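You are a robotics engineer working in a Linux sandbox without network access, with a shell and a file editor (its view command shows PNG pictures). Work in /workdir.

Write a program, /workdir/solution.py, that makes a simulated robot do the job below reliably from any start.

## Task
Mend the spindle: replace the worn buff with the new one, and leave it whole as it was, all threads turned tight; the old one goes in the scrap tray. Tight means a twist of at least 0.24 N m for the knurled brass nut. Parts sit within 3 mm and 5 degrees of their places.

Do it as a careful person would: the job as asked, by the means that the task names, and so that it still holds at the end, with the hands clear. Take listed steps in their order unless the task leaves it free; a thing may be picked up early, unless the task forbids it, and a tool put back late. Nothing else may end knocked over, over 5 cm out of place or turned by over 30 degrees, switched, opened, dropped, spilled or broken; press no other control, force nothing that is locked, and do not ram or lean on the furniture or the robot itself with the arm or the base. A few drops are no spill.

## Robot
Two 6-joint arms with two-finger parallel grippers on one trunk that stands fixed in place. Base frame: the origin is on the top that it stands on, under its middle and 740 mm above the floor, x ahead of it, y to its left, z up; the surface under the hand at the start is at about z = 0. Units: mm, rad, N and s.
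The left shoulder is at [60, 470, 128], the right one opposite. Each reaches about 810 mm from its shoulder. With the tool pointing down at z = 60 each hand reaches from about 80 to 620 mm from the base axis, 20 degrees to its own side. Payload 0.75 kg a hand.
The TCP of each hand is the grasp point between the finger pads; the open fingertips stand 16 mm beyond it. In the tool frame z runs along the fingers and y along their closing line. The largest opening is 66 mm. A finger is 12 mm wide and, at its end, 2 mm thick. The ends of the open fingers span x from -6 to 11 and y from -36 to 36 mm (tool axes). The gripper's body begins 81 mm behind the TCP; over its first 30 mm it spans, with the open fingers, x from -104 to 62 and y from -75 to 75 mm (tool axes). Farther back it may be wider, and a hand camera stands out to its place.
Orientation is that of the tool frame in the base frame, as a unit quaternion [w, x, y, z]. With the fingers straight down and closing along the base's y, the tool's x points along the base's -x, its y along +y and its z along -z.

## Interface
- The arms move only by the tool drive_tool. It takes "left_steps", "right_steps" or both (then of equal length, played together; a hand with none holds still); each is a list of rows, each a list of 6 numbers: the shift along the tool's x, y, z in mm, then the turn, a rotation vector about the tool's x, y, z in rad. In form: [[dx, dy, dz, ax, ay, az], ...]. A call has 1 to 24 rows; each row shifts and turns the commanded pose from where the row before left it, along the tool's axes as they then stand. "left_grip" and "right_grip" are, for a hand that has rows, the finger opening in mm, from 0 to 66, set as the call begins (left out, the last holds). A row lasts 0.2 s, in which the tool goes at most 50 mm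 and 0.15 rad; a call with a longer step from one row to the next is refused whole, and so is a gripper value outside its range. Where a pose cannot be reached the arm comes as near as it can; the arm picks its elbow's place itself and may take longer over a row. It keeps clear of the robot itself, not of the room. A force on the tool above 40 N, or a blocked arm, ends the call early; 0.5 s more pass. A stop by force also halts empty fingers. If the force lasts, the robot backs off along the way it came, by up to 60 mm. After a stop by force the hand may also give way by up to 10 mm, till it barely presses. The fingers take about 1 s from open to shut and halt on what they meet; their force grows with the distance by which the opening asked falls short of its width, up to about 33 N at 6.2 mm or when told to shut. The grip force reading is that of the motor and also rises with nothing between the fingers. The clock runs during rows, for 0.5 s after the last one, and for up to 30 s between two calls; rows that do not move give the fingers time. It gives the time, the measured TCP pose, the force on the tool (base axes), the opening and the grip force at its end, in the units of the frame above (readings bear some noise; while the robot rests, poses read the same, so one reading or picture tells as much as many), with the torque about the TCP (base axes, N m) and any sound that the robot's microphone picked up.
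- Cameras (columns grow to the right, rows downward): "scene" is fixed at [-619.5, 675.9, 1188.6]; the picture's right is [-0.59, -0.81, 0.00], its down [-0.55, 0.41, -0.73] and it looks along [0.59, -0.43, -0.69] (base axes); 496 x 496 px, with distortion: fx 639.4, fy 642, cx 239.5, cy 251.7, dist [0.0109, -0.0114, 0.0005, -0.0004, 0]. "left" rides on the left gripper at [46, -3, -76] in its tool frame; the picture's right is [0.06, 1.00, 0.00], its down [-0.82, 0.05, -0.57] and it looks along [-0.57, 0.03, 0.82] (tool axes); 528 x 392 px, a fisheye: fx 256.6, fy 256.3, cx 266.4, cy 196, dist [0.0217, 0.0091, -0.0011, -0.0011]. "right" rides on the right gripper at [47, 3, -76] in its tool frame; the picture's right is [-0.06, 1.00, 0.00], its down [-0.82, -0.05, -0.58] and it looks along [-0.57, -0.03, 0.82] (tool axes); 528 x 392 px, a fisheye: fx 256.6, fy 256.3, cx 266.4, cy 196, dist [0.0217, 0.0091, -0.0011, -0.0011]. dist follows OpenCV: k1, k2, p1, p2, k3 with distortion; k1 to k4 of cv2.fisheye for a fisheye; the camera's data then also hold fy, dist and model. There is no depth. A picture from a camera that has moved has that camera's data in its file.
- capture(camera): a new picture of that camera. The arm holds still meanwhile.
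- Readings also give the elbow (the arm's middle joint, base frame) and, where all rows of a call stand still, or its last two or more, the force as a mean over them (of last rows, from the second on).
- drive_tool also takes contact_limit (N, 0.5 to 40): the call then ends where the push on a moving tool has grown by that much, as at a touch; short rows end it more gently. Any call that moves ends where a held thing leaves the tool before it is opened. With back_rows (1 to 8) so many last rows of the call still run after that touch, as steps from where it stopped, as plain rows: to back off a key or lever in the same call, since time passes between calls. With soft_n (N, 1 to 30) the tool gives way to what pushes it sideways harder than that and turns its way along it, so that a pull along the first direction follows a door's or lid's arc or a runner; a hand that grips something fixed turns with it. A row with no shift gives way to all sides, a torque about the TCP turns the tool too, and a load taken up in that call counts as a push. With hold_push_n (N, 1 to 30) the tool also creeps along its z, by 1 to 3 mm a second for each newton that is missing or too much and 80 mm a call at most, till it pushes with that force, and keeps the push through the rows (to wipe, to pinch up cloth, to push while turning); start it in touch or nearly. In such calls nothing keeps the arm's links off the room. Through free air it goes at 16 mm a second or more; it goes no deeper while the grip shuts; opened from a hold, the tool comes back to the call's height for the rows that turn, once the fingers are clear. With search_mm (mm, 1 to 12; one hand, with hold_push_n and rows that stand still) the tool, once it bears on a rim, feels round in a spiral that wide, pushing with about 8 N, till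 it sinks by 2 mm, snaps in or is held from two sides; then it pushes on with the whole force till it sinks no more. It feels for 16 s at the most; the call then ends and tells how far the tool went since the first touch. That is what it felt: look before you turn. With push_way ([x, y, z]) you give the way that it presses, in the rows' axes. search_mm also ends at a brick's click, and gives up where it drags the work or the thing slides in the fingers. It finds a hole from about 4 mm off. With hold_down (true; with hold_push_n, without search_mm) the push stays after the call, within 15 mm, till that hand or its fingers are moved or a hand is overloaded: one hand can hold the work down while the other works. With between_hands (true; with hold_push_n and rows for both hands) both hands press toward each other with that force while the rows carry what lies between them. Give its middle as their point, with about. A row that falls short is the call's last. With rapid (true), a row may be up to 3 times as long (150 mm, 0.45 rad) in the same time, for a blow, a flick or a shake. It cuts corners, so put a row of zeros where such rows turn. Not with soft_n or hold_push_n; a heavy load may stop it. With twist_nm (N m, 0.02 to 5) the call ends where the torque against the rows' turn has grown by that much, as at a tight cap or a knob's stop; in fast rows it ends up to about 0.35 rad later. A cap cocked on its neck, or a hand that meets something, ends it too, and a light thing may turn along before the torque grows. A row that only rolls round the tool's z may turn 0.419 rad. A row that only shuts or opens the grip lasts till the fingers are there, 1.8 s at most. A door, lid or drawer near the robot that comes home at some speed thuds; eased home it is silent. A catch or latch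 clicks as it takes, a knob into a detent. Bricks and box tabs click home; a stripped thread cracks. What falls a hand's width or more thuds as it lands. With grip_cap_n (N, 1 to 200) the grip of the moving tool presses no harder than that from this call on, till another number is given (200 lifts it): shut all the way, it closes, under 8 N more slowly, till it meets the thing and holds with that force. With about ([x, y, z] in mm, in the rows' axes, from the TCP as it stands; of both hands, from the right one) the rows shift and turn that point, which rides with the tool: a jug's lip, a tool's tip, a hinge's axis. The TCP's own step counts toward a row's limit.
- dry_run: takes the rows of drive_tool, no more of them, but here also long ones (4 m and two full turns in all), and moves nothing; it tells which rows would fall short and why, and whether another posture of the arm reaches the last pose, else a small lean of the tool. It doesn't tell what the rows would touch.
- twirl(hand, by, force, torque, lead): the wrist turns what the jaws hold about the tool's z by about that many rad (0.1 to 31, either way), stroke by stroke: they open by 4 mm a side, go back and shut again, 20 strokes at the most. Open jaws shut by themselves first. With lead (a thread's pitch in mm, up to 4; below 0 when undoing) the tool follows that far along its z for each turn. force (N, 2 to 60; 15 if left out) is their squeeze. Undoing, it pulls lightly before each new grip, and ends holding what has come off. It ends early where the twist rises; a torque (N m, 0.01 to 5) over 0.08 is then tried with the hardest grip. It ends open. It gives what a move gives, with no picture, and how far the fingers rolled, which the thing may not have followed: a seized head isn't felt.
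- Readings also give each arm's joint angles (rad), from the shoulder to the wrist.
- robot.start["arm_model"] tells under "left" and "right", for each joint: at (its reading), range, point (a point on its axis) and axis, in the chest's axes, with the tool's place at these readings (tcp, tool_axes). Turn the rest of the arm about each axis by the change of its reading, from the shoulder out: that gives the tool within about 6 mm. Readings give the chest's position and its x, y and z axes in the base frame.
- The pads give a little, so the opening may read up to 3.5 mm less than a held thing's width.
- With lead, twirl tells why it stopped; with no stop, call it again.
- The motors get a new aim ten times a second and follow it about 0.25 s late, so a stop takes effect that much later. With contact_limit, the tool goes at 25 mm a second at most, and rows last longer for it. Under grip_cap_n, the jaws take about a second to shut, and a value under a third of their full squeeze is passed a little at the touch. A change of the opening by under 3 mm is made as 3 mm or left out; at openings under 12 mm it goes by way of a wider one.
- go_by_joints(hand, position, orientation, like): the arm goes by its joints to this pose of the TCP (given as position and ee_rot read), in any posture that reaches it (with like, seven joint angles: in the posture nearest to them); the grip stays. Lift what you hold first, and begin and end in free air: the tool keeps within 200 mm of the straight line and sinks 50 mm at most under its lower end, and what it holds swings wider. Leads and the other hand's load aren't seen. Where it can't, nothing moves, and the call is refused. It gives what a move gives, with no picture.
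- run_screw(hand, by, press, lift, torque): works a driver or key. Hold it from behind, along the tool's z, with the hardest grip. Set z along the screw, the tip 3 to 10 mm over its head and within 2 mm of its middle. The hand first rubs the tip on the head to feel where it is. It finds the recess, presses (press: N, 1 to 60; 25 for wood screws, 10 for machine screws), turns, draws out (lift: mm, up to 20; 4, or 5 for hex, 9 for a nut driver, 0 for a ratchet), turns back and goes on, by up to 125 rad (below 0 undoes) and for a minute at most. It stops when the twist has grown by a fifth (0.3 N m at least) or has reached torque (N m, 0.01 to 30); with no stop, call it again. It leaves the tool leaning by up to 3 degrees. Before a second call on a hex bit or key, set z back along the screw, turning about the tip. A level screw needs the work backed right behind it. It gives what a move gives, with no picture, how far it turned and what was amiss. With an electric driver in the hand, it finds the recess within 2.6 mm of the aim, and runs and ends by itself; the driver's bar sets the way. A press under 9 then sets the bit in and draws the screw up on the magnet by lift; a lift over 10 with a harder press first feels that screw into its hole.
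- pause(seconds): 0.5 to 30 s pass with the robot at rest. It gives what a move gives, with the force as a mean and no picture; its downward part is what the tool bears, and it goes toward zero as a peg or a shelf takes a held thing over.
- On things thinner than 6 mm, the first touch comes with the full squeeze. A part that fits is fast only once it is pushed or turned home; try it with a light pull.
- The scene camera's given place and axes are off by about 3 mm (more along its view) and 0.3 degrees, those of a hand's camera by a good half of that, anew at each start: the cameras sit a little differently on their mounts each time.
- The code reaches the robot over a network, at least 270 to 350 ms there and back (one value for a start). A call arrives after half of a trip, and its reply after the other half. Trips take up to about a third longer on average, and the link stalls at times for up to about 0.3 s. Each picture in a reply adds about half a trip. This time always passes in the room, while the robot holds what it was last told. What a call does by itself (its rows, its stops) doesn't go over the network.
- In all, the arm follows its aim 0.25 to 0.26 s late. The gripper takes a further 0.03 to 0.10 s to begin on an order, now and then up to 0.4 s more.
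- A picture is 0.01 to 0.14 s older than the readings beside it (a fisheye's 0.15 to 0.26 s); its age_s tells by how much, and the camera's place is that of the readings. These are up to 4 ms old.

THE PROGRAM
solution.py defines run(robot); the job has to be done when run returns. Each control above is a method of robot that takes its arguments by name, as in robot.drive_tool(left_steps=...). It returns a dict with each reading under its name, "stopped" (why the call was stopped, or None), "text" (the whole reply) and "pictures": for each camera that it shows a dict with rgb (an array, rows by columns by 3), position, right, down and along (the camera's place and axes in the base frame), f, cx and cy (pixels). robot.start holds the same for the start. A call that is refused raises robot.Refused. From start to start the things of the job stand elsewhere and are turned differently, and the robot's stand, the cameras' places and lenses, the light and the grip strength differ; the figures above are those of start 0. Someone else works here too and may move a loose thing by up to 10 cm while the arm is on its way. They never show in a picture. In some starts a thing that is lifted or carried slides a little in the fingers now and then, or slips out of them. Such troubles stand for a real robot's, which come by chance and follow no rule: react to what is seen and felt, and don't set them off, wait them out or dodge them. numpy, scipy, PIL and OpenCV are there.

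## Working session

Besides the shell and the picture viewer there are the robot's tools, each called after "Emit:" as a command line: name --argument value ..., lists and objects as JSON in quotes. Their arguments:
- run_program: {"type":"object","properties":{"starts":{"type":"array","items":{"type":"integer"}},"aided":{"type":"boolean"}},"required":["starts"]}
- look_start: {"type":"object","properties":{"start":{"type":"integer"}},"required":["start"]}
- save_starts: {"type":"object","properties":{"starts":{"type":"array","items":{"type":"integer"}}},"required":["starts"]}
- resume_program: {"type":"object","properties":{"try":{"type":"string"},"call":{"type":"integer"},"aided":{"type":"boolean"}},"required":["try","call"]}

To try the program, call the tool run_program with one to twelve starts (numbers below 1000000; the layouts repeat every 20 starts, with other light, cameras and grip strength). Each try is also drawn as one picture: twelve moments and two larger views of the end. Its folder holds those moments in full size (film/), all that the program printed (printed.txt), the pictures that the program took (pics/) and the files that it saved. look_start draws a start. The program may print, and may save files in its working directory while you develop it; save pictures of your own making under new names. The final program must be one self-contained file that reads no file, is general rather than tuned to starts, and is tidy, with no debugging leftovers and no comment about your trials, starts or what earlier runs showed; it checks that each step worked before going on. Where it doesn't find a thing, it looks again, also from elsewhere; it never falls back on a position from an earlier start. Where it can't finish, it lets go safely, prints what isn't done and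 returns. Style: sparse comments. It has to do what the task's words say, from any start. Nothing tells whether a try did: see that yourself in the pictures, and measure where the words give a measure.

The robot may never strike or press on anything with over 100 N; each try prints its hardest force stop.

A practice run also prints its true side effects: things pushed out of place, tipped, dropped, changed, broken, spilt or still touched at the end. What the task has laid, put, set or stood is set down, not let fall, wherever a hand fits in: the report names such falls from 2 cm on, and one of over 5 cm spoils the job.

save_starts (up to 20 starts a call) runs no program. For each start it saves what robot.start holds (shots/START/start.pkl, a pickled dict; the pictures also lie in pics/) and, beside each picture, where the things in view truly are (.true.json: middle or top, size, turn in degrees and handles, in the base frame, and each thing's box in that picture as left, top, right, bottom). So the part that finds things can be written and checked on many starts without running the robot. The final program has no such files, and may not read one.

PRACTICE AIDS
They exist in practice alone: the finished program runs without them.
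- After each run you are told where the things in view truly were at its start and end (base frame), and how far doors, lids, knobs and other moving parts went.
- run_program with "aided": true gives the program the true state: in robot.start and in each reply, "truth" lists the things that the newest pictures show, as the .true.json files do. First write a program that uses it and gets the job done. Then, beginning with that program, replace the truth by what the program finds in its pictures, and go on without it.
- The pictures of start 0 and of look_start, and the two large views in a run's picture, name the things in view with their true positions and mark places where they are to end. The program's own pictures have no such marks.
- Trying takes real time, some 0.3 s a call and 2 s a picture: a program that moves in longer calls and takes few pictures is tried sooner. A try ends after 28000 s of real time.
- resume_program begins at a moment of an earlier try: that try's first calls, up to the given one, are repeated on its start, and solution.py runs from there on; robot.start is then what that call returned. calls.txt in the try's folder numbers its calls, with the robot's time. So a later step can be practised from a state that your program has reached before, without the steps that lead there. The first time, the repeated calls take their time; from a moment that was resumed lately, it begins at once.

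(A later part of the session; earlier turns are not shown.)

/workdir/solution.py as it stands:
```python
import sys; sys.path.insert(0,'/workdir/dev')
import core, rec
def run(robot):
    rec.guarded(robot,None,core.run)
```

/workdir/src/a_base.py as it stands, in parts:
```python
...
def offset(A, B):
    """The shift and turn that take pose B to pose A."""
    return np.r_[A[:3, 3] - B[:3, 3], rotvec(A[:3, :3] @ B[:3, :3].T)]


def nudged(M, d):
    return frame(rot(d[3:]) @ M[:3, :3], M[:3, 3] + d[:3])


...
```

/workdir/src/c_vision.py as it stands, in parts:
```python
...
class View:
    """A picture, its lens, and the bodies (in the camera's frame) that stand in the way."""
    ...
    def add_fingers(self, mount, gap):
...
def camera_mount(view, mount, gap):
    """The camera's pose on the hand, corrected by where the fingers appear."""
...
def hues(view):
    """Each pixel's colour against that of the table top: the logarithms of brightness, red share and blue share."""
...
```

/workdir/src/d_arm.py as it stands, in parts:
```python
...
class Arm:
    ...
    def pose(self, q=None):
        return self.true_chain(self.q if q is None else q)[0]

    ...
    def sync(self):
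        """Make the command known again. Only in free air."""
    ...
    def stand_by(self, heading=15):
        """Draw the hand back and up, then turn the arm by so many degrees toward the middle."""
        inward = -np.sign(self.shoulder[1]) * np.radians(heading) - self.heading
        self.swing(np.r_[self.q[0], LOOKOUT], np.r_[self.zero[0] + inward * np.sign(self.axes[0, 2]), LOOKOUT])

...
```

```bash
cd /workdir && cat src/d_arm.py
```

```text
# ---------------------------------------------------------------- arms

JOINTS = [0, 1, 3, 4, 5, 6]
FRICTION = np.array([0.006, 0.0105, 0.009, 0.004, 0.005, 0.004])
DROOP = np.array([0, 0.009, 0.004, 0, 0.004, 0])
# What the readings may be off by: the stand, the plate's turn, joint zeros, joint scales, the hand's seat.
ERROR_SPREAD = np.r_[30, 30, 3, 0.1, 0.012, 0.012, 0.012, 0.04, 0.04, 0.04, [0.008] * 6, [1.0] * 3, [0.008] * 3]
MID_POSTURE = np.array([0, 0, 1.8, 0, 1.0, 0])
LOOKOUT = np.array([-0.34, 1.58, 0, 1.9, 0])


class Hold:
    """A point and an upward axis in the tool frame.

    That leaves one freedom. Either a rolling joint keeps a fixed angle, or the hand leans aside by swing.
    """

    def __init__(self, point, axis, swing=0.0):
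        self.point, self.axis = np.array(point, float), unit(np.array(axis, float))
        self.swing, self.roll = swing, 0.0
        self.fixed = None if swing else 3 if self.axis[2] > -0.87 else 5

    @staticmethod
    def pitched(degrees, swing=0.0):
        return Hold((0, 0, 0), [-np.sin(np.radians(degrees)), 0, -np.cos(np.radians(degrees))], swing)

    @staticmethod
    def on(part, pitch=None, swing=0.0):
        """The hold whose point is the middle of the part's underside."""
        pitch = part.pitch if pitch is None else pitch
        hold, pad = Hold.pitched(pitch, swing), np.array(PADS[pitch], float)
        return hold.but(point=pad - hold.axis * (part.tips + (pad - FINGER_CORNER) @ hold.axis))

    def but(self, **changes):
        other = copy.copy(self)
        vars(other).update(changes)
        return other


class Arm:
    """One arm: its kinematics, what its camera has shown about their errors, and its moves."""

    def __init__(self, robot, side):
        self.robot, self.side = robot, side
        start = robot.start
        model = start["arm_model"][side]
        chest = frame(np.array(start["chest axes"], float).T, start["chest position"])
        self.zero = np.array(model["at"])[JOINTS]
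        self.limits = np.array(model["range"])[JOINTS]
        self.pivots = apply(chest, np.array(model["point"])[JOINTS])
        self.axes = unit(np.array(model["axis"])[JOINTS] @ chest[:3, :3].T)
        self.tool = chest @ frame(Rotation.from_matrix(np.array(model["tool_axes"]).T).as_matrix(), model["tcp"])
        self.shoulder = self.pivots[1]
        self.heading = self.bearing(self.tool[:3, 3])
        self.error, self.doubt = np.zeros(len(ERROR_SPREAD)), np.diag(ERROR_SPREAD ** 2)
        self.lag = np.array([DROOP + FRICTION, DROOP - FRICTION])
        self.take(start)
        self.command, self.adrift = self.chain(self.q)[0], True
        self.mount = inv(self.command) @ View(start["pictures"][side]).pose
        self.hold, self.held, self.views = Hold.pitched(0), None, []

    def chain(self, q):
        """The tool's pose, and each joint's axis and pivot."""
        M, axes, pivots = np.eye(4), [], []
        for axis, pivot, turn in zip(self.axes, self.pivots, q - self.zero):
            axes.append(M[:3, :3] @ axis)
            pivots.append(apply(M, pivot))
            R = rot(axis * turn)
            M = M @ frame(R, pivot - R @ pivot)
        return M @ self.tool, np.array(axes), np.array(pivots)

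    def true_chain(self, q, error=None):
        e = self.error if error is None else error
        M, axes, pivots = self.chain(q + e[4:10] + e[10:16] * (q - MID_POSTURE - [self.zero[0], 0, 0, 0, 0, 0]))
        return frame(p=e[:3]) @ M @ frame(rot(e[19:22]), e[16:19]), axes, pivots + e[:3]

    def pose(self, q=None):
        return self.true_chain(self.q if q is None else q)[0]

    def where(self, hold=None):
        return apply(self.pose(), (hold or self.hold).point)

    def take(self, reply):
        """Note a reply's readings, with the joint angles made to agree with the finer reading of the pose."""
        w, x, y, z = reply[self.side + "_ee_rot"]
        read = frame(Rotation.from_quat([x, y, z, w]).as_matrix(), reply[self.side + "_position"])
        q = np.array(reply[self.side + "_joint angles"], float)[JOINTS]
        M, axes, pivots = self.chain(q)
        weight = np.array([1, 1, 1, 100, 100, 100])
        J = np.vstack([np.cross(axes, M[:3, 3] - pivots).T, axes.T]) * weight[:, None]
        self.q = q + np.linalg.solve(J.T @ J + 900 * np.eye(6), J.T @ (offset(read, M) * weight))
        self.gap = reply[self.side + "_finger_gap"]
        self.reply = reply
        return reply

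    def bearing(self, target):
        return np.arctan2(*(np.asarray(target)[:2] - self.shoulder[:2])[::-1])

    def outward(self, target, swing=0.0):
        return rot(UP * (self.bearing(target) + swing))[:, 0]

    def solve(self, hold, target, q=None, up=UP):
        """Joint angles that put the hold's point at target with its axis along up; None if out of reach."""
        if q is None:
            q = np.r_[self.zero[0] + (self.bearing(target) - self.heading) * np.sign(self.axes[0, 2]), MID_POSTURE[1:]]
        q = np.array(q, float)
        free = np.arange(6) != hold.fixed
        q[~free] = hold.roll
        aside, weight = np.cross(UP, self.outward(target, hold.swing)), 200.0 * free.all()
        for _ in range(40):
            M, axes, pivots = self.true_chain(q)
            point, axis = apply(M, hold.point), M[:3, :3] @ hold.axis
            miss = np.r_[target - point, 200 * (up - axis), -weight * M[:3, 2] @ aside]
            if np.abs(miss).max() < 0.02:
                return q if q[2] > 0.33 else None
            J = np.c_[np.cross(axes, point - pivots), 200 * np.cross(axes, axis), weight * np.cross(axes, M[:3, 2]) @ aside]
            step = np.linalg.solve(J[free] @ J[free].T + 10 * np.eye(free.sum()), J[free] @ miss)
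            q[free] += step * min(1, 0.4 / np.abs(step).max())
            q = np.clip(q, self.limits[:, 0] + 0.03, self.limits[:, 1] - 0.03)
        return None

    def call(self, name, **arguments):
        return self.take(getattr(self.robot, name)(**arguments))

    def play(self, rows, goal, gap=None, **options):
        """Run rows that lead to the commanded pose goal. False if they were cut short."""
        if gap is not None:
            options[self.side + "_grip"] = float(gap)
        for k in range(0, len(rows), 24):
            reply = self.call("drive_tool", **{self.side + "_steps": rows[k:k + 24]}, **options)
            if reply["stopped"] or "out of reach" in reply["text"]:
                self.command, self.adrift = self.chain(self.q if reply["stopped"] else self.rest())[0], True
                self.check_grip()
                return False
        self.command = goal
        self.check_grip()
        return True

    def check_grip(self):
        if self.held and (self.gap < self.held.width - 9 or "left the tool" in (self.reply["stopped"] or "")):
            part, self.held = self.held, None
            raise Slipped(f"the {part.name} slipped out of the fingers")

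    def send(self, commands, **options):
        """Play commanded joint angles, a row each."""
        poses = [self.command]
        for q in commands:
            goal, last = self.chain(q)[0], poses[-1]
            d = offset(goal, last)
            n = int(max(np.linalg.norm(d[:3]) / 48, np.linalg.norm(d[3:]) / 0.145)) + 1
            poses += [nudged(last, d * k / n) for k in range(1, n + 1)]
        steps = [inv(a) @ b for a, b in zip(poses, poses[1:])]
        return self.play([np.r_[s[:3, 3], rotvec(s[:3, :3])].tolist() for s in steps], poses[-1], **options)

    def rest(self, q=None):
        """The command under which the joints stay at q with no pull on their friction."""
        return (self.q if q is None else q) - self.lag.mean(0)

    def sync(self):
        """Make the command known again. Only in free air."""
        goal = self.chain(self.rest())[0]
        x, y, z, w = Rotation.from_matrix(goal[:3, :3]).as_quat()
        try:
            self.call("go_by_joints", hand=self.side, position=goal[:3, 3].tolist(), orientation=[w, x, y, z],
                      like=np.insert(self.q, 2, 0).tolist())
            self.command, self.adrift = goal, False
        except self.robot.Refused:
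            pass

    def glide(self, path, learn=True):
        """Follow joint angles, leading each joint by its friction, and let the lead go at the end."""
        way, commands, last = np.zeros(6), [], self.q
        for q in path:
            way = np.where(np.abs(q - last) > 4e-4, np.sign(q - last), way)
            commands.append(self.rest(q) + way * (self.lag[0] - self.lag[1]) / 2)
            last = q
        free = self.send(commands + commands[-1:] * 3 + [self.rest(last)])
        if free and learn:
            miss = np.clip(self.joint_miss(last), -0.004, 0.004)
            self.lag[0] += 0.4 * miss * (way < 0)
            self.lag[1] += 0.4 * miss * (way > 0)
            middle, half = self.lag.mean(0), np.clip((self.lag[0] - self.lag[1]) / 2, 0.3 * FRICTION, 2.5 * FRICTION)
            self.lag = np.array([middle + half, middle - half])
        return free

    def joint_miss(self, q):
        """Reading less q, with what the fixed rolling joint is off by put down to the other one."""
        miss, fixed = self.q - q, self.hold.fixed
        if fixed == 3:
            miss[5] += miss[3] * (self.chain(q)[1][3] @ self.chain(q)[1][5])
            miss[3] = 0
        return miss

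    def line(self, hold, targets, pace):
        """Joint angles along straight lines through targets, pace mm a row; None if out of reach."""
        path, last = [self.q], self.where(hold)
        for target in targets:
            n = int(np.linalg.norm(target - last) / pace) + 1
            for point in np.linspace(last, target, n + 1)[1:]:
                path.append(self.solve(hold, point, path[-1]))
                if path[-1] is None:
                    return None
            last = np.asarray(target, float)
        return path[1:]

    def move(self, *targets, hold=None, pace=25.0, learn=True):
        """Carry the hold's point straight through targets. A change of hold is spread over the way."""
        self.hold = hold or self.hold
        path = self.line(self.hold, targets, pace)
        if path is None:
            raise Trouble(f"the {self.side} hand cannot reach {np.round(targets[-1])}")
        first = self.solve(self.hold, self.where(), self.q)
        surplus = self.q - (path[0] if first is None else first)
        path = [path[0]] * max(0, int(np.abs(surplus).max() / 0.08) + 1 - len(path)) + path
        fade = np.linspace(1, 0, len(path) + 1)[1:]
        return self.glide([q + f * surplus for q, f in zip(path, fade)], learn)

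    def swing(self, *postures):
        """Go through postures, joint by joint."""
        path = [self.q]
        for q in postures:
            path += list(np.linspace(path[-1], q, int(np.abs(q - path[-1]).max() / 0.1) + 2)[1:])
        return self.glide(path[1:])

    def stand_by(self, heading=15):
        """Draw the hand back and up, then turn the arm by so many degrees toward the middle."""
        inward = -np.sign(self.shoulder[1]) * np.radians(heading) - self.heading
        self.swing(np.r_[self.q[0], LOOKOUT], np.r_[self.zero[0] + inward * np.sign(self.axes[0, 2]), LOOKOUT])

    def miss(self, target):
        return target - self.where(), lean(self.pose()[:3, :3] @ self.hold.axis)

    def settle(self, target, across=1.0, height=1.0, tries=4):
        """Correct in small steps; the last ones are made by the wrist alone, which has the shortest lever."""
        for _ in range(tries):
            d, tilt = self.miss(target)
            if np.hypot(*d[:2]) > max(across, 2.0) or abs(d[2]) > height or tilt > 1.0:
                self.move(target, pace=10.0)
            elif np.hypot(*d[:2]) > across:
                M, axes, pivots = self.true_chain(self.q)
                J = np.cross(axes, apply(M, self.hold.point) - pivots).T[:2] * [0, 0, 0, 1, 1, 0]
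                step = J.T @ np.linalg.solve(J @ J.T + 900 * np.eye(2), d[:2])
                self.glide([self.q + step * (np.abs(step) > 8e-4)])
            else:
                break

    def slide(self, dz, pace=6.0):
        """Go up or down from where the hand is, and keep its lean. Returns how far it went."""
        start, up, path = self.where(), self.pose()[:3, :3] @ self.hold.axis, [self.q]
        hold = self.hold.but(roll=self.q[self.hold.fixed or 0])
        for z in np.linspace(0, dz, int(abs(dz) / pace) + 2)[1:]:
            q = self.solve(hold, start + UP * z, path[-1], up)
            path.append(path[-1] if q is None else q)
        self.glide(path[1:], learn=False)
        return self.where()[2] - start[2]

    def roll(self, by, gap=None, step=0.41, **options):
        """Turn about the tool's z, clockwise from above, once the fingers have gone to gap."""
        n = int(abs(by) / step) + 1
        rows = [[0.0] * 6] * (gap is not None) + [[0, 0, 0, 0, 0, float(by / n)]] * n
        return self.play(rows, self.command @ frame(rot(UP * by)), gap, **options)

    def grip(self, gap, **options):
        self.play([[0.0] * 6], self.command, gap, **options)

    def take_hold(self, part):
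        """Shut the fingers; False if it is not the part's width that stops them."""
        self.grip(0)
        self.held = part if -7 < self.gap - part.width < 2 else None
        return self.held is not None

    def let_go(self, gap):
        self.held = None
        self.send([self.rest()])
        self.grip(gap)

    def look(self):
        picture = self.robot.capture(camera=self.side)["pictures"][self.side]
        view = View(picture)
        view.pose, view.q = self.pose() @ self.mount, self.q
        view.add_fingers(self.mount, self.gap)
        view.hues = hues(view)
        return view

    def reckon_again(self, view):
        """An earlier picture, placed by what has been learnt since."""
        view.pose = self.pose(view.q) @ self.mount
        return view

    def spindle_in_camera(self, spindle, q, error):
        return inv(self.true_chain(q, error)[0] @ self.mount) @ spindle @ frame(rot(UP * error[3]))

    def expect(self, spindle, q):
        """Where the spindle should appear in the camera, and how that depends on the errors."""
        M = self.spindle_in_camera(spindle, q, self.error)
        steps = np.diag(ERROR_SPREAD * 0.01)
        J = np.array([offset(self.spindle_in_camera(spindle, q, self.error + s), M) / s.sum() for s in steps]).T
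        return M, J

    def learn(self, spindle, fit, q):
        """A Kalman step on the errors, from one sighting of the spindle."""
        noise = 6 * np.linalg.inv(fit.info + np.diag([1e-4] * 3 + [1.0] * 3)) + np.diag([0.2] * 3 + [0.0012] * 3) ** 2
        before = self.error
        for _ in range(2):
            M, J = self.expect(spindle, q)
            gain = self.doubt @ J.T @ np.linalg.inv(J @ self.doubt @ J.T + noise)
            self.error = before + gain @ (offset(fit.pose, M) + J @ (self.error - before))
        self.doubt = self.doubt - gain @ J @ self.doubt + np.diag(ERROR_SPREAD * 0.004) ** 2
```

```bash
cd /workdir && cat src/e_job.py; cat dev/rec.py dev/build.py dev/t13.py
```

```text
# ---------------------------------------------------------------- the job

CARRY = SHAFT_TOP + 13
THREAD_LEAD, SWEEP = 1.5, 2.8
STROKE = THREAD_LEAD * SWEEP / np.pi
FEELERS = np.vstack([np.zeros((2, 3)), ring_of(1.1)[::4][[0, 3, 1, 4, 2, 5]], ring_of(2.2)[1::2]])


class Job:
    def __init__(self, robot):
        self.robot = robot
        self.arms = self.left, self.right = Arm(robot, "left"), Arm(robot, "right")
        self.stack, self.new = make_parts()
        self.nut, self.worn = self.stack[-1], self.stack[0]
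        self.parts = self.stack + [self.new]
        self.spindle = self.foot = self.tray = self.busy = None
        self.trained = []

    def run(self):
        self.survey()
        near = min(self.arms, key=lambda arm: apart(arm.shoulder, self.foot))
        upper = self.stack[1:]
        self.use(self.left)
        self.within_reach(self.left, self.new)
        for part in upper[::-1]:
            self.bring(near, part, self.park)
        self.bring(self.right, self.worn, self.scrap)
        self.bring(self.left, self.new, self.mount)
        for part in upper:
            self.bring(near, part, self.mount)
        self.use(None)

    def bring(self, arm, part, deliver):
        self.use(arm)
        note("==", part.name, deliver.__name__)  #dev
        if part is self.nut and part in self.stack:
            self.unscrew(arm)
        elif part in self.stack:
            self.draw_off(arm, part)
        else:
            self.within_reach(arm, part)
            self.pick(arm, part)
        deliver(arm, part)

    # ------------------------------------------------------------ finding things

    def survey(self):
        """Look over the table with both hands, and find the spindle, the new buff and the tray."""
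        for arm in self.arms:
            arm.sync()
            for heading in (75, 45, 15):
                arm.stand_by(heading)
                arm.views.append(arm.look())
            mounts = [camera_mount(view, arm.mount, arm.gap) for view in arm.views]
            best = max(support for _, support in mounts)
            good = [offset(mount, arm.mount) for mount, support in mounts if support > 0.85 * best]
            note("mount", [round(s, 2) for _, s in mounts], np.median(good, 0)[:3], np.ptp(good, axis=0)[:3])  #dev
            arm.mount = nudged(arm.mount, np.median(good, 0))
        bodies, sightings = spindle_bodies(self.stack), []
        for arm in self.arms:
            for view in map(arm.reckon_again, arm.views):
                fits = [fit_upright(view, bodies, place, 15) for place in scan(view, bodies, [250, 0, 0], 250)[:3]]
                fit = max(fits, key=lambda f: f.support * (f.count > 600), default=None)
                if fit and fit.support > 0.6 and fit.count > 600:
                    sightings.append((arm, view, fit))
                    break
        if not sightings:
            raise Trouble("the spindle was not found")
        self.foot = np.mean([apply(view.pose, fit.pose[:3, 3]) for _, view, fit in sightings], 0) * [1, 1, 0]
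        self.spindle = frame(p=self.foot)
        for arm, view, fit in sightings:
            arm.learn(self.spindle, fit, view.q)
        for view in map(self.left.reckon_again, self.left.views):
            if self.new.place is None:
                self.new.place = self.search(view, self.new, np.array([200, 200, 0]), 250)
        trays = [tray_middle(self.right.reckon_again(view)) for view in self.right.views]
        self.tray = next((tray for tray in trays if tray is not None), None)
        note("survey", self.foot, self.new.place, trays)  #dev
        if self.new.place is None or self.tray is None:
            raise Trouble("the new buff or the tray was not found")

    def sight(self, arm, view=None):
        """Find the spindle in a picture and learn from it. Gives its pose as the arm reckons from here, or None."""
        view, bodies = view or arm.look(), spindle_bodies(self.stack)
        M, J = arm.expect(self.spindle, arm.q)
        spread = 4 * J @ arm.doubt @ J.T + np.diag([1.5] * 3 + [0.006] * 3) ** 2
        for reach in (0, 8, 30):
            fit = Fit(view, bodies, best_aim(view, bodies, M, reach) if reach else M, spread, M)
            if fit.support > 0.68 or reach == 8 and fit.support > 0.55:
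                break
        note("sight", "%.2f/%d" % (fit.support, fit.count), view.pose[:3, :3] @ (apply(fit.pose, UP * 170) - apply(M, UP * 170)), "q45", arm.q[3:5], reach)  #dev
        snap("s", view, bodies, fit.pose)  #dev
        if fit.support < 0.5 or fit.count < 40:
            return None
        if abs(arm.q[4]) > 0.25:
            arm.learn(self.spindle, fit, arm.q)
        return view.pose @ fit.pose

    def confirm(self, view, part, place, doubt=10.0):
        """Where the part stands on the table, if it does so about at place; else None."""
        fit = fit_upright(view, [(part.shape, frame())], place, doubt)
        M = view.pose @ fit.pose
        seen, uv = view.sees(apply(M, ring_of(part.radius + 22)))
        wood = view.lookup(bare_wood(view), uv)[seen].sum() / max(seen.sum(), 8)
        note("confirm", part.name, "%.2f/%d wood %.2f" % (fit.support, fit.count, wood), M[:3, 3] - place, "z %.1f tilt %.1f" % (M[2, 3], lean(M[:3, 2])))  #dev
        snap("t", view, [(part.shape, frame())], fit.pose)  #dev
        if fit.support < 0.6 or fit.count < 3 * part.radius or wood < 0.4 or lean(M[:3, 2]) > 8:
            return None
        return M[:3, 3]

    def search(self, view, part, around, reach):
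        others = [p.place for p in self.parts if p is not part and p.place is not None] + [self.foot]
        places = [p for p in scan(view, [(part.shape, frame())], around, reach) if apart(others, p).min() > 35]
        return next((p for p in (self.confirm(view, part, place) for place in places[:6]) if p is not None), None)

    def spot(self, arm, part):
        """Look for a part on the table from close by."""
        view, bodies = arm.look(), [(part.shape, frame())]
        place = self.confirm(view, part, part.place, 5)
        if place is None:
            aimed = view.pose @ best_aim(view, bodies, inv(view.pose) @ frame(p=part.place), 30)
            place = self.confirm(view, part, aimed[:3, 3], 8)
        if place is not None:
            part.place = place
        return place is not None

    def check_hold(self, arm, part):
        """Measure how the part sits in the fingers. Gives the picture, with the part as a thing in the way."""
        view = arm.look()
        fit = fit_held(view, part, arm.mount, arm.hold)
        T = arm.mount @ fit.pose
        note("held", part.name, "%.2f/%d" % (fit.support, fit.count), T[:3, 3] - arm.hold.point, np.degrees(np.cross(arm.hold.axis, T[:3, 2])), "gap", arm.gap)  #dev
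        snap("h", view, [(part.shape, frame())], fit.pose)  #dev
        if fit.support > 0.5:
            arm.hold = arm.hold.but(point=T[:3, 3], axis=T[:3, 2])
        view.screens.append((part.shape, inv(arm.mount) @ along(arm.hold.axis, arm.hold.point)))
        return view

    def free_spot(self, arm, part):
        """A place on bare table where the arm can set the part down and take it up again."""
        bare = np.zeros(TABLE.shape[:2], bool)
        for view in map(arm.reckon_again, arm.views):
            seen, uv = view.sees(TABLE)
            bare |= seen & view.lookup(bare_wood(view), uv)
        bare = cv2.morphologyEx(bare.astype(np.uint8), cv2.MORPH_CLOSE, np.ones((3, 3), np.uint8)) > 0
        low = bare.copy()
        for middle, radius in ((self.foot, 110), (self.tray, 135), (arm.shoulder, 200), (self.first_place, 75)):
            low |= apart(TABLE, middle) < radius
        clear, open_air = (5 * cv2.distanceTransform(m.astype(np.uint8), cv2.DIST_L2, 5) for m in (bare, low))
        out = unit((TABLE - arm.shoulder) * [1, 1, 0])
        room = [clear - max(part.radius + 20, 55), apart(TABLE, arm.shoulder) - NEAREST[part.pitch] - 30]
        for back in (-40, 0, 60, 120, 180, 240):
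            under = TABLE - back * out
            i, j = np.moveaxis(np.round((under - TABLE[0, 0]) / 5).astype(int)[..., :2], -1, 0)
            room.append(open_air[i.clip(0, len(TABLE) - 1), j.clip(0, TABLE.shape[1] - 1)] - (65 if back < 150 else 40))
            room.append(apart(under, self.foot) - (140 if back >= 0 else 115))
        for other in self.parts:
            if other is not part and other.place is not None:
                room.append(apart(TABLE, other.place) - max(part.radius + other.radius + 20, max(part.radius, other.radius) + 60))
        merit = 4 * np.minimum(np.min(room, 0), 15) - apart(TABLE, self.foot) / 4 - apart(TABLE, arm.shoulder) / 20
        merit[np.min(room, 0) < -10] = -np.inf
        for k in np.argsort(-merit, axis=None)[:np.isfinite(merit).sum():3]:
            spot = TABLE.reshape(-1, 3)[k]
            if arm.solve(Hold.on(part), spot + UP * (CARRY + 12)) is not None:
                note("spot", spot, "room %.0f" % np.min(room, 0).ravel()[k])  #dev
                return spot
        raise Trouble(f"there is no room on the table for the {part.name}")

    # ------------------------------------------------------------ getting about

    def use(self, arm):
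        """Send the other arm out of the way. An arm's first use begins with a few looks at the spindle."""
        if self.busy not in (None, arm):
            self.rise(self.busy)
            self.busy.stand_by()
        self.busy = arm
        if arm and arm not in self.trained:
            self.trained.append(arm)
            for back, z, pitch in ((120, 280, 10), (90, 135, 35), (50, 215, 20)):
                target = self.foot - back * arm.outward(self.foot) + UP * z
                holds = [Hold.pitched(p) for p in range(pitch, 60, 8)]
                arm.move(target, hold=next((h for h in holds if arm.solve(h, target + UP * 15) is not None), holds[-1]))
                arm.views.append(arm.look())
                self.sight(arm, arm.views[-1])

    def rise(self, arm):
        if arm.where()[2] < CARRY - 4:
            arm.move(np.r_[arm.where()[:2], CARRY])

    def travel(self, arm, target, hold=None):
        """Go to target: straight if it is near by, else up, across and down."""
        if arm.adrift:
            arm.sync()
        hold, here = hold or arm.hold, arm.where()
        if apart(here, target) > 60 or hold.axis @ arm.hold.axis < 0.98:
            self.rise(arm)
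            arm.move(np.r_[target[:2], max(target[2], CARRY)], target, hold=hold)
        else:
            arm.move(np.r_[target[:2], max(target[2], here[2])], target, hold=hold)

    # ------------------------------------------------------------ on the table

    def within_reach(self, arm, part):
        """A part that lies too near the shoulder for its grip is moved outward with a steeper one."""
        far = apart(part.place, arm.shoulder)
        self.first_place = self.new.place if self.new.place is not None else self.first_place
        if far < NEAREST[part.pitch]:
            self.pick(arm, part, 20 if far > NEAREST[20] else 0)
            self.park(arm, part)

    def pick(self, arm, part, pitch=None):
        for _ in range(4):
            self.travel(arm, part.place + UP * 45, Hold.on(part, pitch))
            arm.grip(part.opening)
            if not self.spot(arm, part):
                raise Trouble(f"the {part.name} is not where it was")
            arm.move(part.place + UP * 18, pace=12)
            if not self.spot(arm, part):
                continue
            arm.move(part.place, pace=8)
            arm.settle(part.place, 1.5, 1.0, 2)
            state(arm, part.place, "at")  #dev
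            if arm.take_hold(part):
                part.place = None
                arm.move(arm.where() + UP * 25, pace=8)
                self.check_hold(arm, part)
                return
            arm.let_go(part.opening)
        raise Trouble(f"the {part.name} could not be gripped")

    def lower(self, arm, target):
        """Go down till the held part rests at about target. Gives how far above target it stopped."""
        for depth in (6, 11, 16):
            arm.move(target - UP * depth, pace=6, learn=False)
            state(arm, target, "lowered")  #dev
            if arm.where()[2] > target[2] - depth + 3.5:
                break
        return arm.where()[2] - target[2]

    def set_down(self, arm, part, spot, hold=None):
        self.travel(arm, spot + UP * 15, hold)
        self.check_hold(arm, part)
        if self.lower(arm, spot) > 9:
            raise Trouble(f"something is in the way of the {part.name}")
        part.place = arm.where()
        arm.let_go(part.opening)
        arm.move(arm.where() + UP * 45, pace=12)

    def park(self, arm, part):
        self.set_down(arm, part, self.free_spot(arm, part))
        if not self.spot(arm, part):
            raise Trouble(f"the {part.name} does not stand where it was put")

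    def scrap(self, arm, part):
        far = apart(self.tray, arm.shoulder)
        swing = 0.0 if far > NEAREST[42] else 0.6 if far > 215 else 1.5
        self.set_down(arm, part, self.tray + UP * TRAY_FLOOR, Hold(arm.hold.point, arm.hold.axis, swing))
        self.spot(arm, part)

    # ------------------------------------------------------------ on the shaft

    def draw_off(self, arm, part):
        self.travel(arm, self.foot + UP * (CARRY - 3), Hold.on(part))
        arm.grip(part.opening)
        self.sight(arm)
        arm.move(self.foot + UP * (part.seat + 18), pace=15)
        for _ in range(3):
            seen = self.sight(arm)
            seat = apply(self.spindle if seen is None else seen, UP * part.seat)
            arm.move(seat, pace=8)
            arm.settle(seat, 1.5, 1.0, 2)
            state(arm, seat, "at")  #dev
            if arm.take_hold(part):
                break
            arm.let_go(part.opening)
            arm.move(seat + UP * 18, pace=8)
        else:
            raise Trouble(f"the {part.name} could not be gripped")
        self.stack.pop()
        arm.move(seat + UP * 18, self.foot + UP * max(SHAFT_TOP - 10, part.seat + 18), self.foot + UP * CARRY, pace=8, learn=False)
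        state(arm, self.foot, "lifted")  #dev
        self.check_hold(arm, part)
        if arm.where()[2] < SHAFT_TOP + 6:
            raise Trouble(f"the {part.name} does not come off")

    def find_shaft(self, arm, part):
        """Bring the bore over the shaft and down onto it; after a miss, try close by."""
        self.travel(arm, self.foot + UP * CARRY)
        for aside in FEELERS:
            self.sight(arm, self.check_hold(arm, part))
            aim = self.foot + aside + UP * (SHAFT_TOP + 3)
            arm.settle(aim, 0.35, 1.2, 6)
            state(arm, self.foot, "hover")  #dev
            arm.slide(SHAFT_TOP - 3 - arm.where()[2], 3)
            state(arm, self.foot, "  slid")  #dev
            arm.slide(-4.5, 3)
            state(arm, self.foot, "  slid")  #dev
            if arm.where()[2] < SHAFT_TOP - 3.2:
                return
            arm.slide(7)
        raise Trouble(f"the {part.name} does not go onto the shaft")

    def mount(self, arm, part):
        self.find_shaft(arm, part)
        if part is self.nut:
            return self.screw_on(arm)
        seat = self.foot + UP * part.seat
        arm.move(seat + UP * 8, pace=8, learn=False)
        state(arm, seat, "sunk")  #dev
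        if self.lower(arm, seat) > 4:
            raise Trouble(f"the {part.name} does not go down to its seat")
        arm.let_go(part.opening)
        self.stack.append(part)
        arm.hold = Hold.on(part)
        arm.move(arm.where() + UP * 20, self.foot + UP * CARRY, pace=12)
        if self.sight(arm) is None:
            raise Trouble(f"the {part.name} does not sit as it should")

    # ------------------------------------------------------------ the nut

    def regrip_nut(self, arm, roll, z):
        """Open, wind the wrist to roll and centre the fingers on the nut, whose underside is about at z."""
        nut, arm.held = self.nut, None
        arm.roll(arm.q[5] - roll, nut.opening - 6)
        arm.hold = Hold.on(nut).but(roll=arm.q[5])
        view, bodies = arm.look(), [(nut.shape, frame())]
        C = inv(view.pose)
        fits = [Fit(view, bodies, C @ frame(p=self.foot + UP * (z + dz)), spread_in(C, (0.7, 0.7, 3), [0.01] * 3),
                    widths=(2, 1.5, 1.2, 1.2)) for dz in (0, -2, 2)]
        fit = max(fits, key=lambda f: f.support)
        place = apply(view.pose, fit.pose[:3, 3]) if fit.support > 0.5 else self.foot + UP * z
        note("nut", "%.2f" % fit.support, place - self.foot, "hand", arm.where() - place, "exp %.1f" % z)  #dev
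        snap("n", view, bodies, fit.pose)  #dev
        arm.settle(place, 1.2, 1.2, 2)
        return place[2]

    def unscrew(self, arm):
        nut = self.nut
        self.travel(arm, self.foot + UP * (CARRY - 3), Hold.on(nut))
        arm.grip(nut.opening - 6)
        self.sight(arm)
        arm.move(self.foot + UP * nut.seat, pace=8)
        z = nut.seat
        for _ in range(14):
            z = self.regrip_nut(arm, -SWEEP, z) + STROKE
            arm.roll(-2 * SWEEP, 0)
            state(arm, self.foot, "stroke")  #dev
            if z > nut.seat + 6:
                if arm.slide(7) > 4.5:
                    break
                state(arm, self.foot, "  pulled")  #dev
                arm.send([arm.rest()])
        else:
            raise Trouble("the nut does not come off")
        arm.held = self.stack.pop()
        arm.slide(CARRY - arm.where()[2])
        arm.roll(arm.q[5])
        arm.hold = Hold.on(nut)
        self.check_hold(arm, nut)

    def screw_on(self, arm):
        raise Trouble("not yet")


def run(robot):
    Job(robot).run()
"""dev-only recorder: wraps the robot, logs calls, saves fit overlays"""
import pickle, numpy as np, cv2, os, time
np.set_printoptions(suppress=True,precision=2,linewidth=220)
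class Rec:
    def __init__(s,robot,replay=None):
        s.old=[]
        s._r=robot; s.start=robot.start
        if replay:
            s.start,old=pickle.load(open(f'/workdir/runs/{replay[0]}/calls.pkl','rb')); s.old=old[:replay[1]]
        pass; s.Refused=robot.Refused; s.calls=[]; s.f=open('trace.txt','w'); s.fits=[]; s.truth=s.start.get('truth'); s.clock=0
        global REC; REC=s
    def __getattr__(s,name):
        def f(**k):
            try:
                if len(s.calls)<len(s.old):
                    n,_,r=s.old[len(s.calls)]
                    assert n==name,('replay differs',len(s.calls),n,name)
                    if isinstance(r,str): raise s.Refused(r)
                else: r=getattr(s._r,name)(**k)
            except s.Refused as e:
                s.calls.append((name,k,e)); log('REFUSED',name,e); raise
            s.calls.append((name,k,r))
            if r.get('truth') and name=='capture':
                s.truth=r['truth']
                with open('truth.txt','a') as g: print(len(s.calls),'; '.join('%s %s t%s'%(t['name'].split()[-1] if 'worn' not in t['name'] else 'worn',[int(c) for c in t['centre']],t['tilt']) for t in s.truth if 'centre' in t),file=g)
            s.clock=r.get('clock',s.clock)
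            extra=[l for l in r['text'].split('\n') if not l.startswith(('left_','right_','chest','clock','taken','stops so far','left joints allow','right joints allow'))]
            if r.get('stopped') or extra: log('  #',name,str(r.get('stopped'))[:110],str(extra)[:150])
            return r
        return f
    def save(s):
        s.f.flush(); pickle.dump((s.start,[(n,k,r if isinstance(r,dict) else str(r)) for n,k,r in s.calls]),open('calls.pkl','wb'))
REC=None
def log(*a):
    print(f'[{len(REC.calls)} {REC.clock:.0f}s]',*a,file=REC.f); REC.f.flush()
def overlay(view,bodies,M,sc=2,crop=True,col=None):
    P,uv,n=view.outline(M,bodies)
    im=cv2.resize(view.rgb[...,::-1],None,fx=sc,fy=sc,interpolation=cv2.INTER_CUBIC)
    if len(uv):
        miss,c=view.nearest_edges(uv,n,1.2)
        for p,ok in zip(uv,(np.abs(miss)<.9)&(c>4)):
            cv2.circle(im,tuple(int(v) for v in np.round((p+.5)*sc-.5)),1,(0,255,0) if ok else (255,0,255),-1)
        if crop:
            lo=np.maximum((uv.min(0)-25)*sc,0).astype(int); hi=((uv.max(0)+25)*sc).astype(int); im=im[lo[1]:hi[1],lo[0]:hi[0]]
    return im
def shot(tag,view,bodies,M,**k):
    os.makedirs('ov',exist_ok=True); cv2.imwrite(f'ov/{len(REC.calls):04d}_{tag}.jpg',overlay(view,bodies,M,**k))

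note=log
def snap(tag,view,bodies,M):
    if len(REC.calls)>=len(REC.old): shot(tag,view,bodies,M)
def state(a,s,tag=''):
    import core
    r=a.reply; k=a.side
    log(tag,a.where()-s,'tilt %.1f'%core.lean(a.pose()[:3,:3]@a.hold.axis),'gap',a.gap,'Fz',r[k+'_wrist_force'][2],'Mz',r[k+'_moment'][2],'q6 %.2f'%a.q[5])
def guarded(robot,replay,fn):
    import traceback
    robot=Rec(robot,replay)
    try: fn(robot); log('END')
    except Exception as e:
        log('FAILED',traceback.format_exc()[-500:]); print('FAILED',repr(e))
        try: robot.capture(camera='scene')
        except Exception: pass
    finally: robot.save()
import glob,sys,re
code=''.join(open(f).read() for f in sorted(glob.glob('/workdir/src/*.py')))
open('/workdir/dev/core.py','w').write(code+'\nfrom rec import note, snap, state\n')
if 'final' in sys.argv:
    open('/workdir/solution.py','w').write(''.join(l for l in code.splitlines(True) if not l.rstrip().endswith('#dev')))
else:
    rp=[a for a in sys.argv[1:]]
    open('/workdir/solution.py','w').write(f'''import sys; sys.path.insert(0,'/workdir/dev')
import core, rec
def run(robot):
    rec.guarded(robot,{(rp[0],int(rp[1])) if rp else None},core.run)
''')
# offline: survey + parking plan on the recorded lookouts
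import sys,os,glob; sys.path.insert(0,'/workdir/dev')
import core, rec; from core import *
from mont import montage
os.makedirs('/tmp/w',exist_ok=True); ds=sorted(glob.glob('/workdir/runs/010_*')); os.chdir('/tmp/w'); ims=[]
for d in ds:
    class R:
        start=None
        class Refused(Exception): pass
    r=rec.Rec(R,(os.path.basename(d),99)); j=Job(r); j.survey(); j.first_place=j.new.place
    tr={t['name']:np.array(t['centre']) for t in r.start['truth'] if 'centre' in t}; e=j.foot-tr['clamping flange']
    near=min(j.arms,key=lambda a:apart(a.shoulder,j.foot))
    msg='%s %s foot %.0f buff %.0f tray %.0f'%(d[18:],near.side,apart(e,0*e),apart(j.new.place-e,tr['buff']),apart(j.tray-e,tr['scrap tray']))
    try:
        if apart(j.new.place,j.left.shoulder)<250: j.new.place=j.free_spot(j.left,j.new); msg+=' relay'
        for p in j.stack[:0:-1]: p.place=j.free_spot(near,p)
    except Trouble as t: msg+=' '+str(t)
    print(msg,[l.split()[-1] for l in open('trace.txt') if 'spot' in l])
    v=near.reckon_again(near.views[0]); im=np.zeros(TABLE.shape[:2]+(3,),np.uint8)
    for v in near.views[::-1]:
        seen,uv=near.reckon_again(v).sees(TABLE); w=seen&(v.lookup(bare_wood(v),uv)|(im.sum(2)==0)); im[w]=v.lookup(v.rgb,uv)[w][:,::-1]
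    im=cv2.resize(im,None,fx=2,fy=2)
    for p in j.parts:
        if p.place is not None: cv2.circle(im,(int((p.place[1]+600)*.4),int((p.place[0]+100)*.4)),int(p.radius*.4),(0,255,0) if p is not j.new else (255,255,0),2)
    ims.append(im)
cv2.imwrite('/workdir/view/a.png',montage(ims,4,[d[18:] for d in ds]))
```

```bash
cd /workdir && python3 - <<'E'
import re
p='src/d_arm.py'; s=open(p).read()
old=s[s.index("    def look(self):"):s.index("    def reckon_again")]
new='''    def shoot(self):
        return self.robot.capture(camera=self.side)["pictures"][self.side], self.q

    def develop(self, picture, q):
        view = View(picture)
        view.pose, view.q = self.pose(q) @ self.mount, q
        view.add_fingers(self.mount, self.gap)
        view.hues = hues(view)
        return view

    def look(self):
        return self.develop(*self.shoot())

    def calibrate(self, pictures):
        mounts = [camera_mount(View(picture), self.mount, self.gap) for picture in pictures]
        best = max(support for _, support in mounts)
        good = [offset(mount, self.mount) for mount, support in mounts if support >= 0.85 * best]
        note("mount", [round(s, 2) for _, s in mounts], np.median(good, 0)[:3], np.ptp(good, axis=0)[:3])  #dev
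        self.mount = nudged(self.mount, np.median(good, 0))

'''
s=s.replace(old,new); open(p,'w').write(s)
p='src/e_job.py'; s=open(p).read()
old=s[s.index("            arm.sync()\n            for heading"):s.index("        bodies, sightings =")]
new='''            arm.sync()
            shots = []
            for heading in (75, 45, 15):
                arm.stand_by(heading)
                shots.append(arm.shoot())
            arm.calibrate([self.robot.start["pictures"][arm.side]] + [picture for picture, _ in shots])
            arm.views = [arm.develop(*shot) for shot in shots]
'''
s=s.replace(old,new).replace("self.spindle = self.foot = self.tray = self.busy = None","self.spindle = self.foot = self.tray = self.busy = self.first_place = None")
open(p,'w').write(s)
E
python3 dev/build.py && time python3 dev/t13.py
```

```text
start1 left foot 7 buff 9 tray 10 relay ['16', '16', '15', '15', '19', '5']
start10 left foot 17 buff 8 tray 7 ['16', '15', '16', '15', '16']
start15 left foot 26 buff 8 tray 8 there is no room on the table for the brush ['15', '8', '-4', '-3']
start17 right foot 10 buff 14 tray 7 relay ['16', '15', '16', '15', '16', '15']
start18 left foot 19 buff 6 tray 6 relay ['17', '16', '14', '15', '12', '16']
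start19 left foot 6 buff 4 tray 8 relay ['16', '15', '15', '16', '15', '15']
start2 left foot 18 buff 1 tray 23 relay ['15', '15', '12', '15', '15', '15']
start5 left foot 16 buff 4 tray 11 relay ['16', '16', '17', '15', '12', '6']
start6 left foot 14 buff 4 tray 3 ['15', '16', '16', '15', '15']
start7 left foot 10 buff 2 tray 3 ['16', '16', '16', '17', '15']
start8 left foot 21 buff 5 tray 5 relay ['16', '16', '16', '16', '15', '-5']
start9 left foot 6 buff 3 tray 3 ['17', '16', '-3', '-0', '16']
real	0m54.682s
user	0m54.352s
sys	0m0.262s
```

View /workdir/view/a.png

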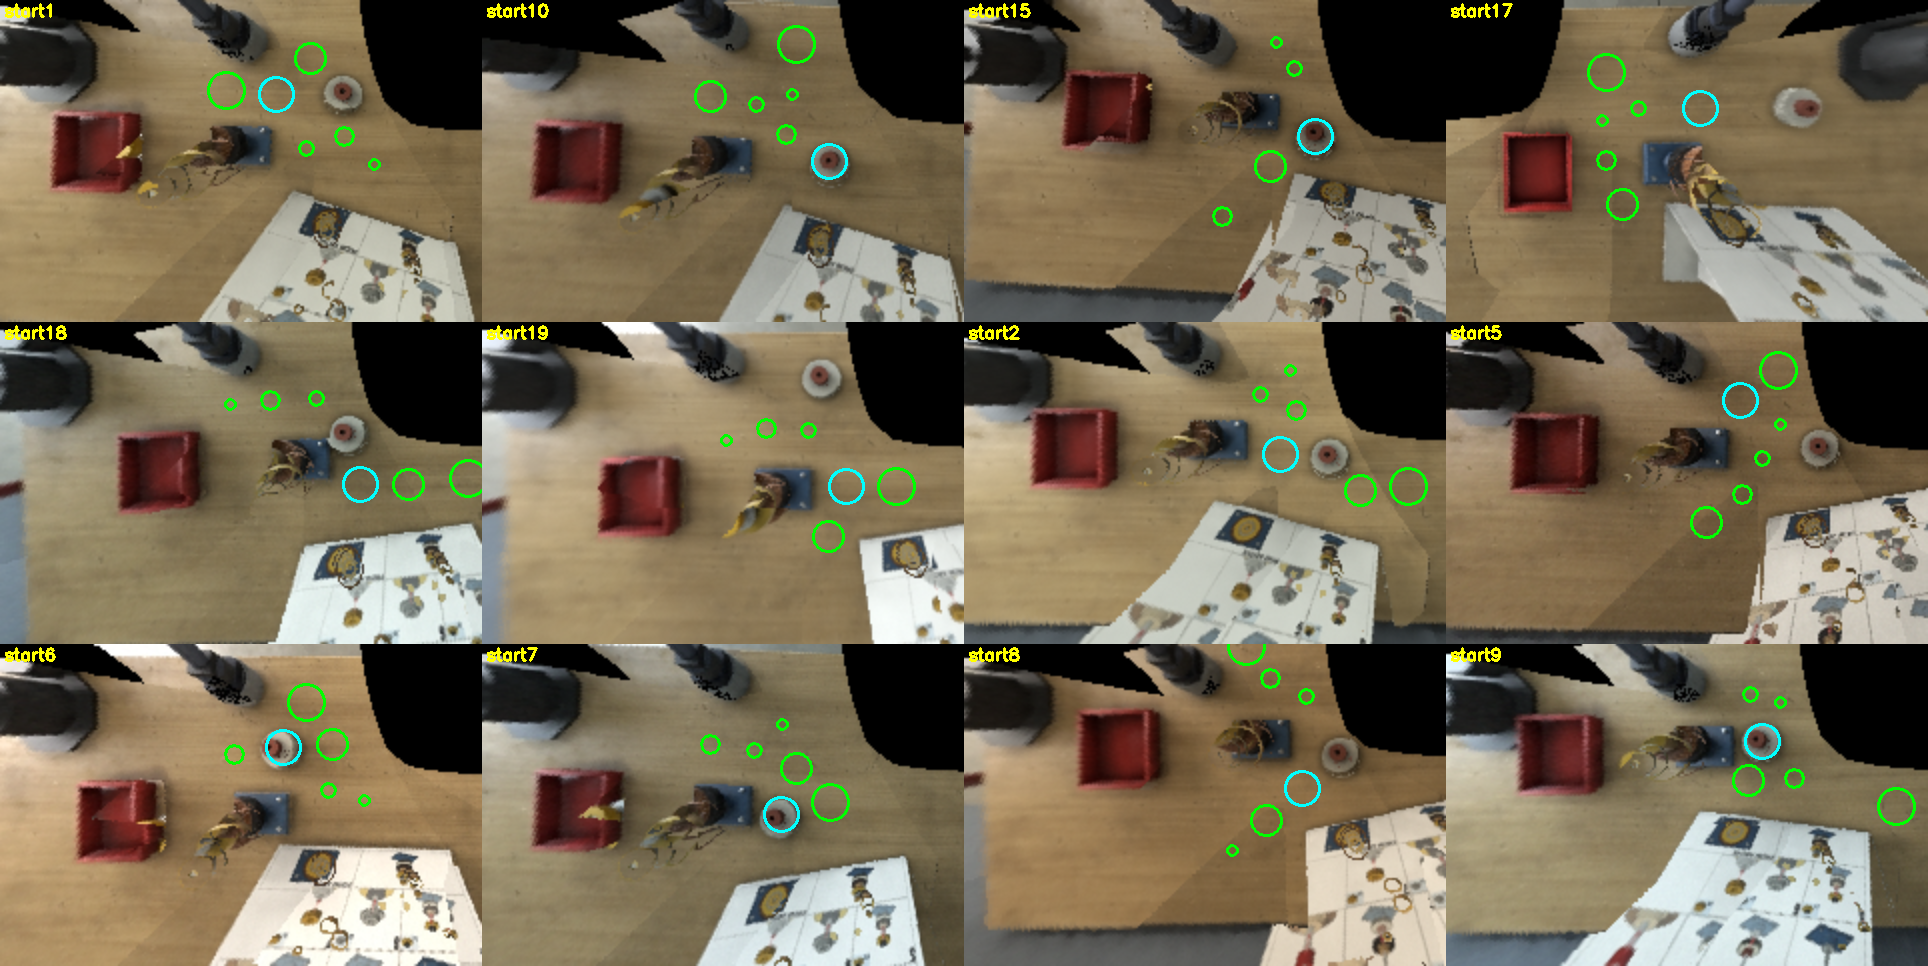

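Emit:
run_program --starts '[3,6,17]' --aided true

```text
start 3: the program ran to its end; ended at 239 s after 116 calls; force stops 1, the hardest at 52 N; side effects: wp felt is still touched; picture: runs/012_start3/film.png
truly, at the start (base frame, mm): buff middle [171.0, 326.0, 16.0], turned -114.0 degrees; round horsehair brush middle [260.0, 100.0, 88.0], turned -90.0 degrees; spindle spacer middle [260.0, 100.0, 112.0], turned -90.0 degrees; felt burnisher middle [260.0, 100.0, 134.0], turned -90.0 degrees; clamping flange middle [260.0, 100.0, 155.0], turned -90.0 degrees; knurled brass nut middle [260.0, 100.0, 170.0], turned -90.0 degrees; worn buff middle [260.0, 100.0, 56.0], turned -90.0 degrees; scrap tray top [270.0, -230.0, 4.0], turned -90.0 degrees; leaflet middle [452.0, 461.0, 133.0], turned -105.0 degrees; scrap tray middle [270.0, -230.0, 18.0], turned -90.0 degrees
truly, at the end (base frame, mm): buff middle [130.0, 184.0, 16.0], turned -141.0 degrees; round horsehair brush middle [260.0, 100.0, 88.0], turned -90.0 degrees; spindle spacer middle [260.0, 100.0, 112.0], turned -89.0 degrees; felt burnisher middle [260.0, 100.0, 135.0], turned -85.0 degrees; clamping flange middle [252.0, 250.0, 7.0], turned -71.0 degrees; knurled brass nut middle [114.0, 61.0, 8.0], turned 164.0 degrees; worn buff middle [260.0, 100.0, 56.0], turned -90.0 degrees; scrap tray top [270.0, -230.0, 4.0], turned -90.0 degrees; scrap tray middle [270.0, -230.0, 18.0], turned -90.0 degrees; leaflet middle [452.0, 461.0, 133.0], turned -105.0 degrees
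FAILED Trouble('the burnisher does not come off')

start 6: the program ran to its end; ended at 224 s after 98 calls; force stops 0; side effects: none; picture: runs/012_start6/film.png
truly, at the start (base frame, mm): buff middle [154.0, 94.0, 16.0], turned -57.0 degrees; round horsehair brush middle [310.0, 50.0, 88.0], turned -90.0 degrees; felt burnisher middle [310.0, 50.0, 134.0], turned -90.0 degrees; clamping flange middle [310.0, 50.0, 155.0], turned -90.0 degrees; knurled brass nut middle [310.0, 50.0, 170.0], turned -90.0 degrees; worn buff middle [310.0, 50.0, 56.0], turned -90.0 degrees; scrap tray top [320.0, -280.0, 4.0], turned -90.0 degrees; scrap tray middle [320.0, -280.0, 18.0], turned -90.0 degrees; leaflet middle [489.0, 301.0, 133.0], turned -92.0 degrees
truly, at the end (base frame, mm): buff middle [154.0, 94.0, 16.0], turned -57.0 degrees; round horsehair brush middle [310.0, 50.0, 88.0], turned -90.0 degrees; felt burnisher middle [310.0, 50.0, 134.0], turned -90.0 degrees; clamping flange middle [310.0, 50.0, 155.0], turned -90.0 degrees; knurled brass nut middle [310.0, 50.0, 180.0], turned 59.0 degrees; worn buff middle [310.0, 50.0, 56.0], turned -90.0 degrees; scrap tray top [320.0, -280.0, 4.0], turned -90.0 degrees; leaflet middle [489.0, 301.0, 133.0], turned -92.0 degrees; scrap tray middle [320.0, -280.0, 18.0], turned -90.0 degrees
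FAILED Slipped('the nut slipped out of the fingers')

start 17: the program ran to its end; ended at 200 s after 114 calls; force stops 0; side effects: wp nut is still touched; picture: runs/012_start17/film.png
truly, at the start (base frame, mm): buff middle [175.0, 252.0, 16.0], turned 124.0 degrees; round horsehair brush middle [310.0, -50.0, 88.0], turned -90.0 degrees; felt burnisher middle [310.0, -50.0, 134.0], turned -90.0 degrees; clamping flange middle [310.0, -50.0, 155.0], turned -90.0 degrees; knurled brass nut middle [310.0, -50.0, 170.0], turned -90.0 degrees; worn buff middle [310.0, -50.0, 56.0], turned -90.0 degrees; scrap tray top [320.0, -380.0, 4.0], turned -90.0 degrees; scrap tray middle [320.0, -380.0, 18.0], turned -90.0 degrees
truly, at the end (base frame, mm): buff middle [174.0, 24.0, 16.0], turned 114.0 degrees; round horsehair brush middle [310.0, -50.0, 88.0], turned -90.0 degrees; felt burnisher middle [310.0, -50.0, 134.0], turned -90.0 degrees; clamping flange middle [310.0, -50.0, 155.0], turned -90.0 degrees; knurled brass nut middle [310.0, -50.0, 172.0], turned -101.0 degrees; worn buff middle [310.0, -50.0, 56.0], turned -90.0 degrees; scrap tray top [320.0, -380.0, 4.0], turned -90.0 degrees; leaflet middle [512.0, 142.0, 133.0], turned -93.0 degrees; scrap tray middle [320.0, -380.0, 18.0], turned -90.0 degrees
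FAILED Trouble('the nut does not come off')
```

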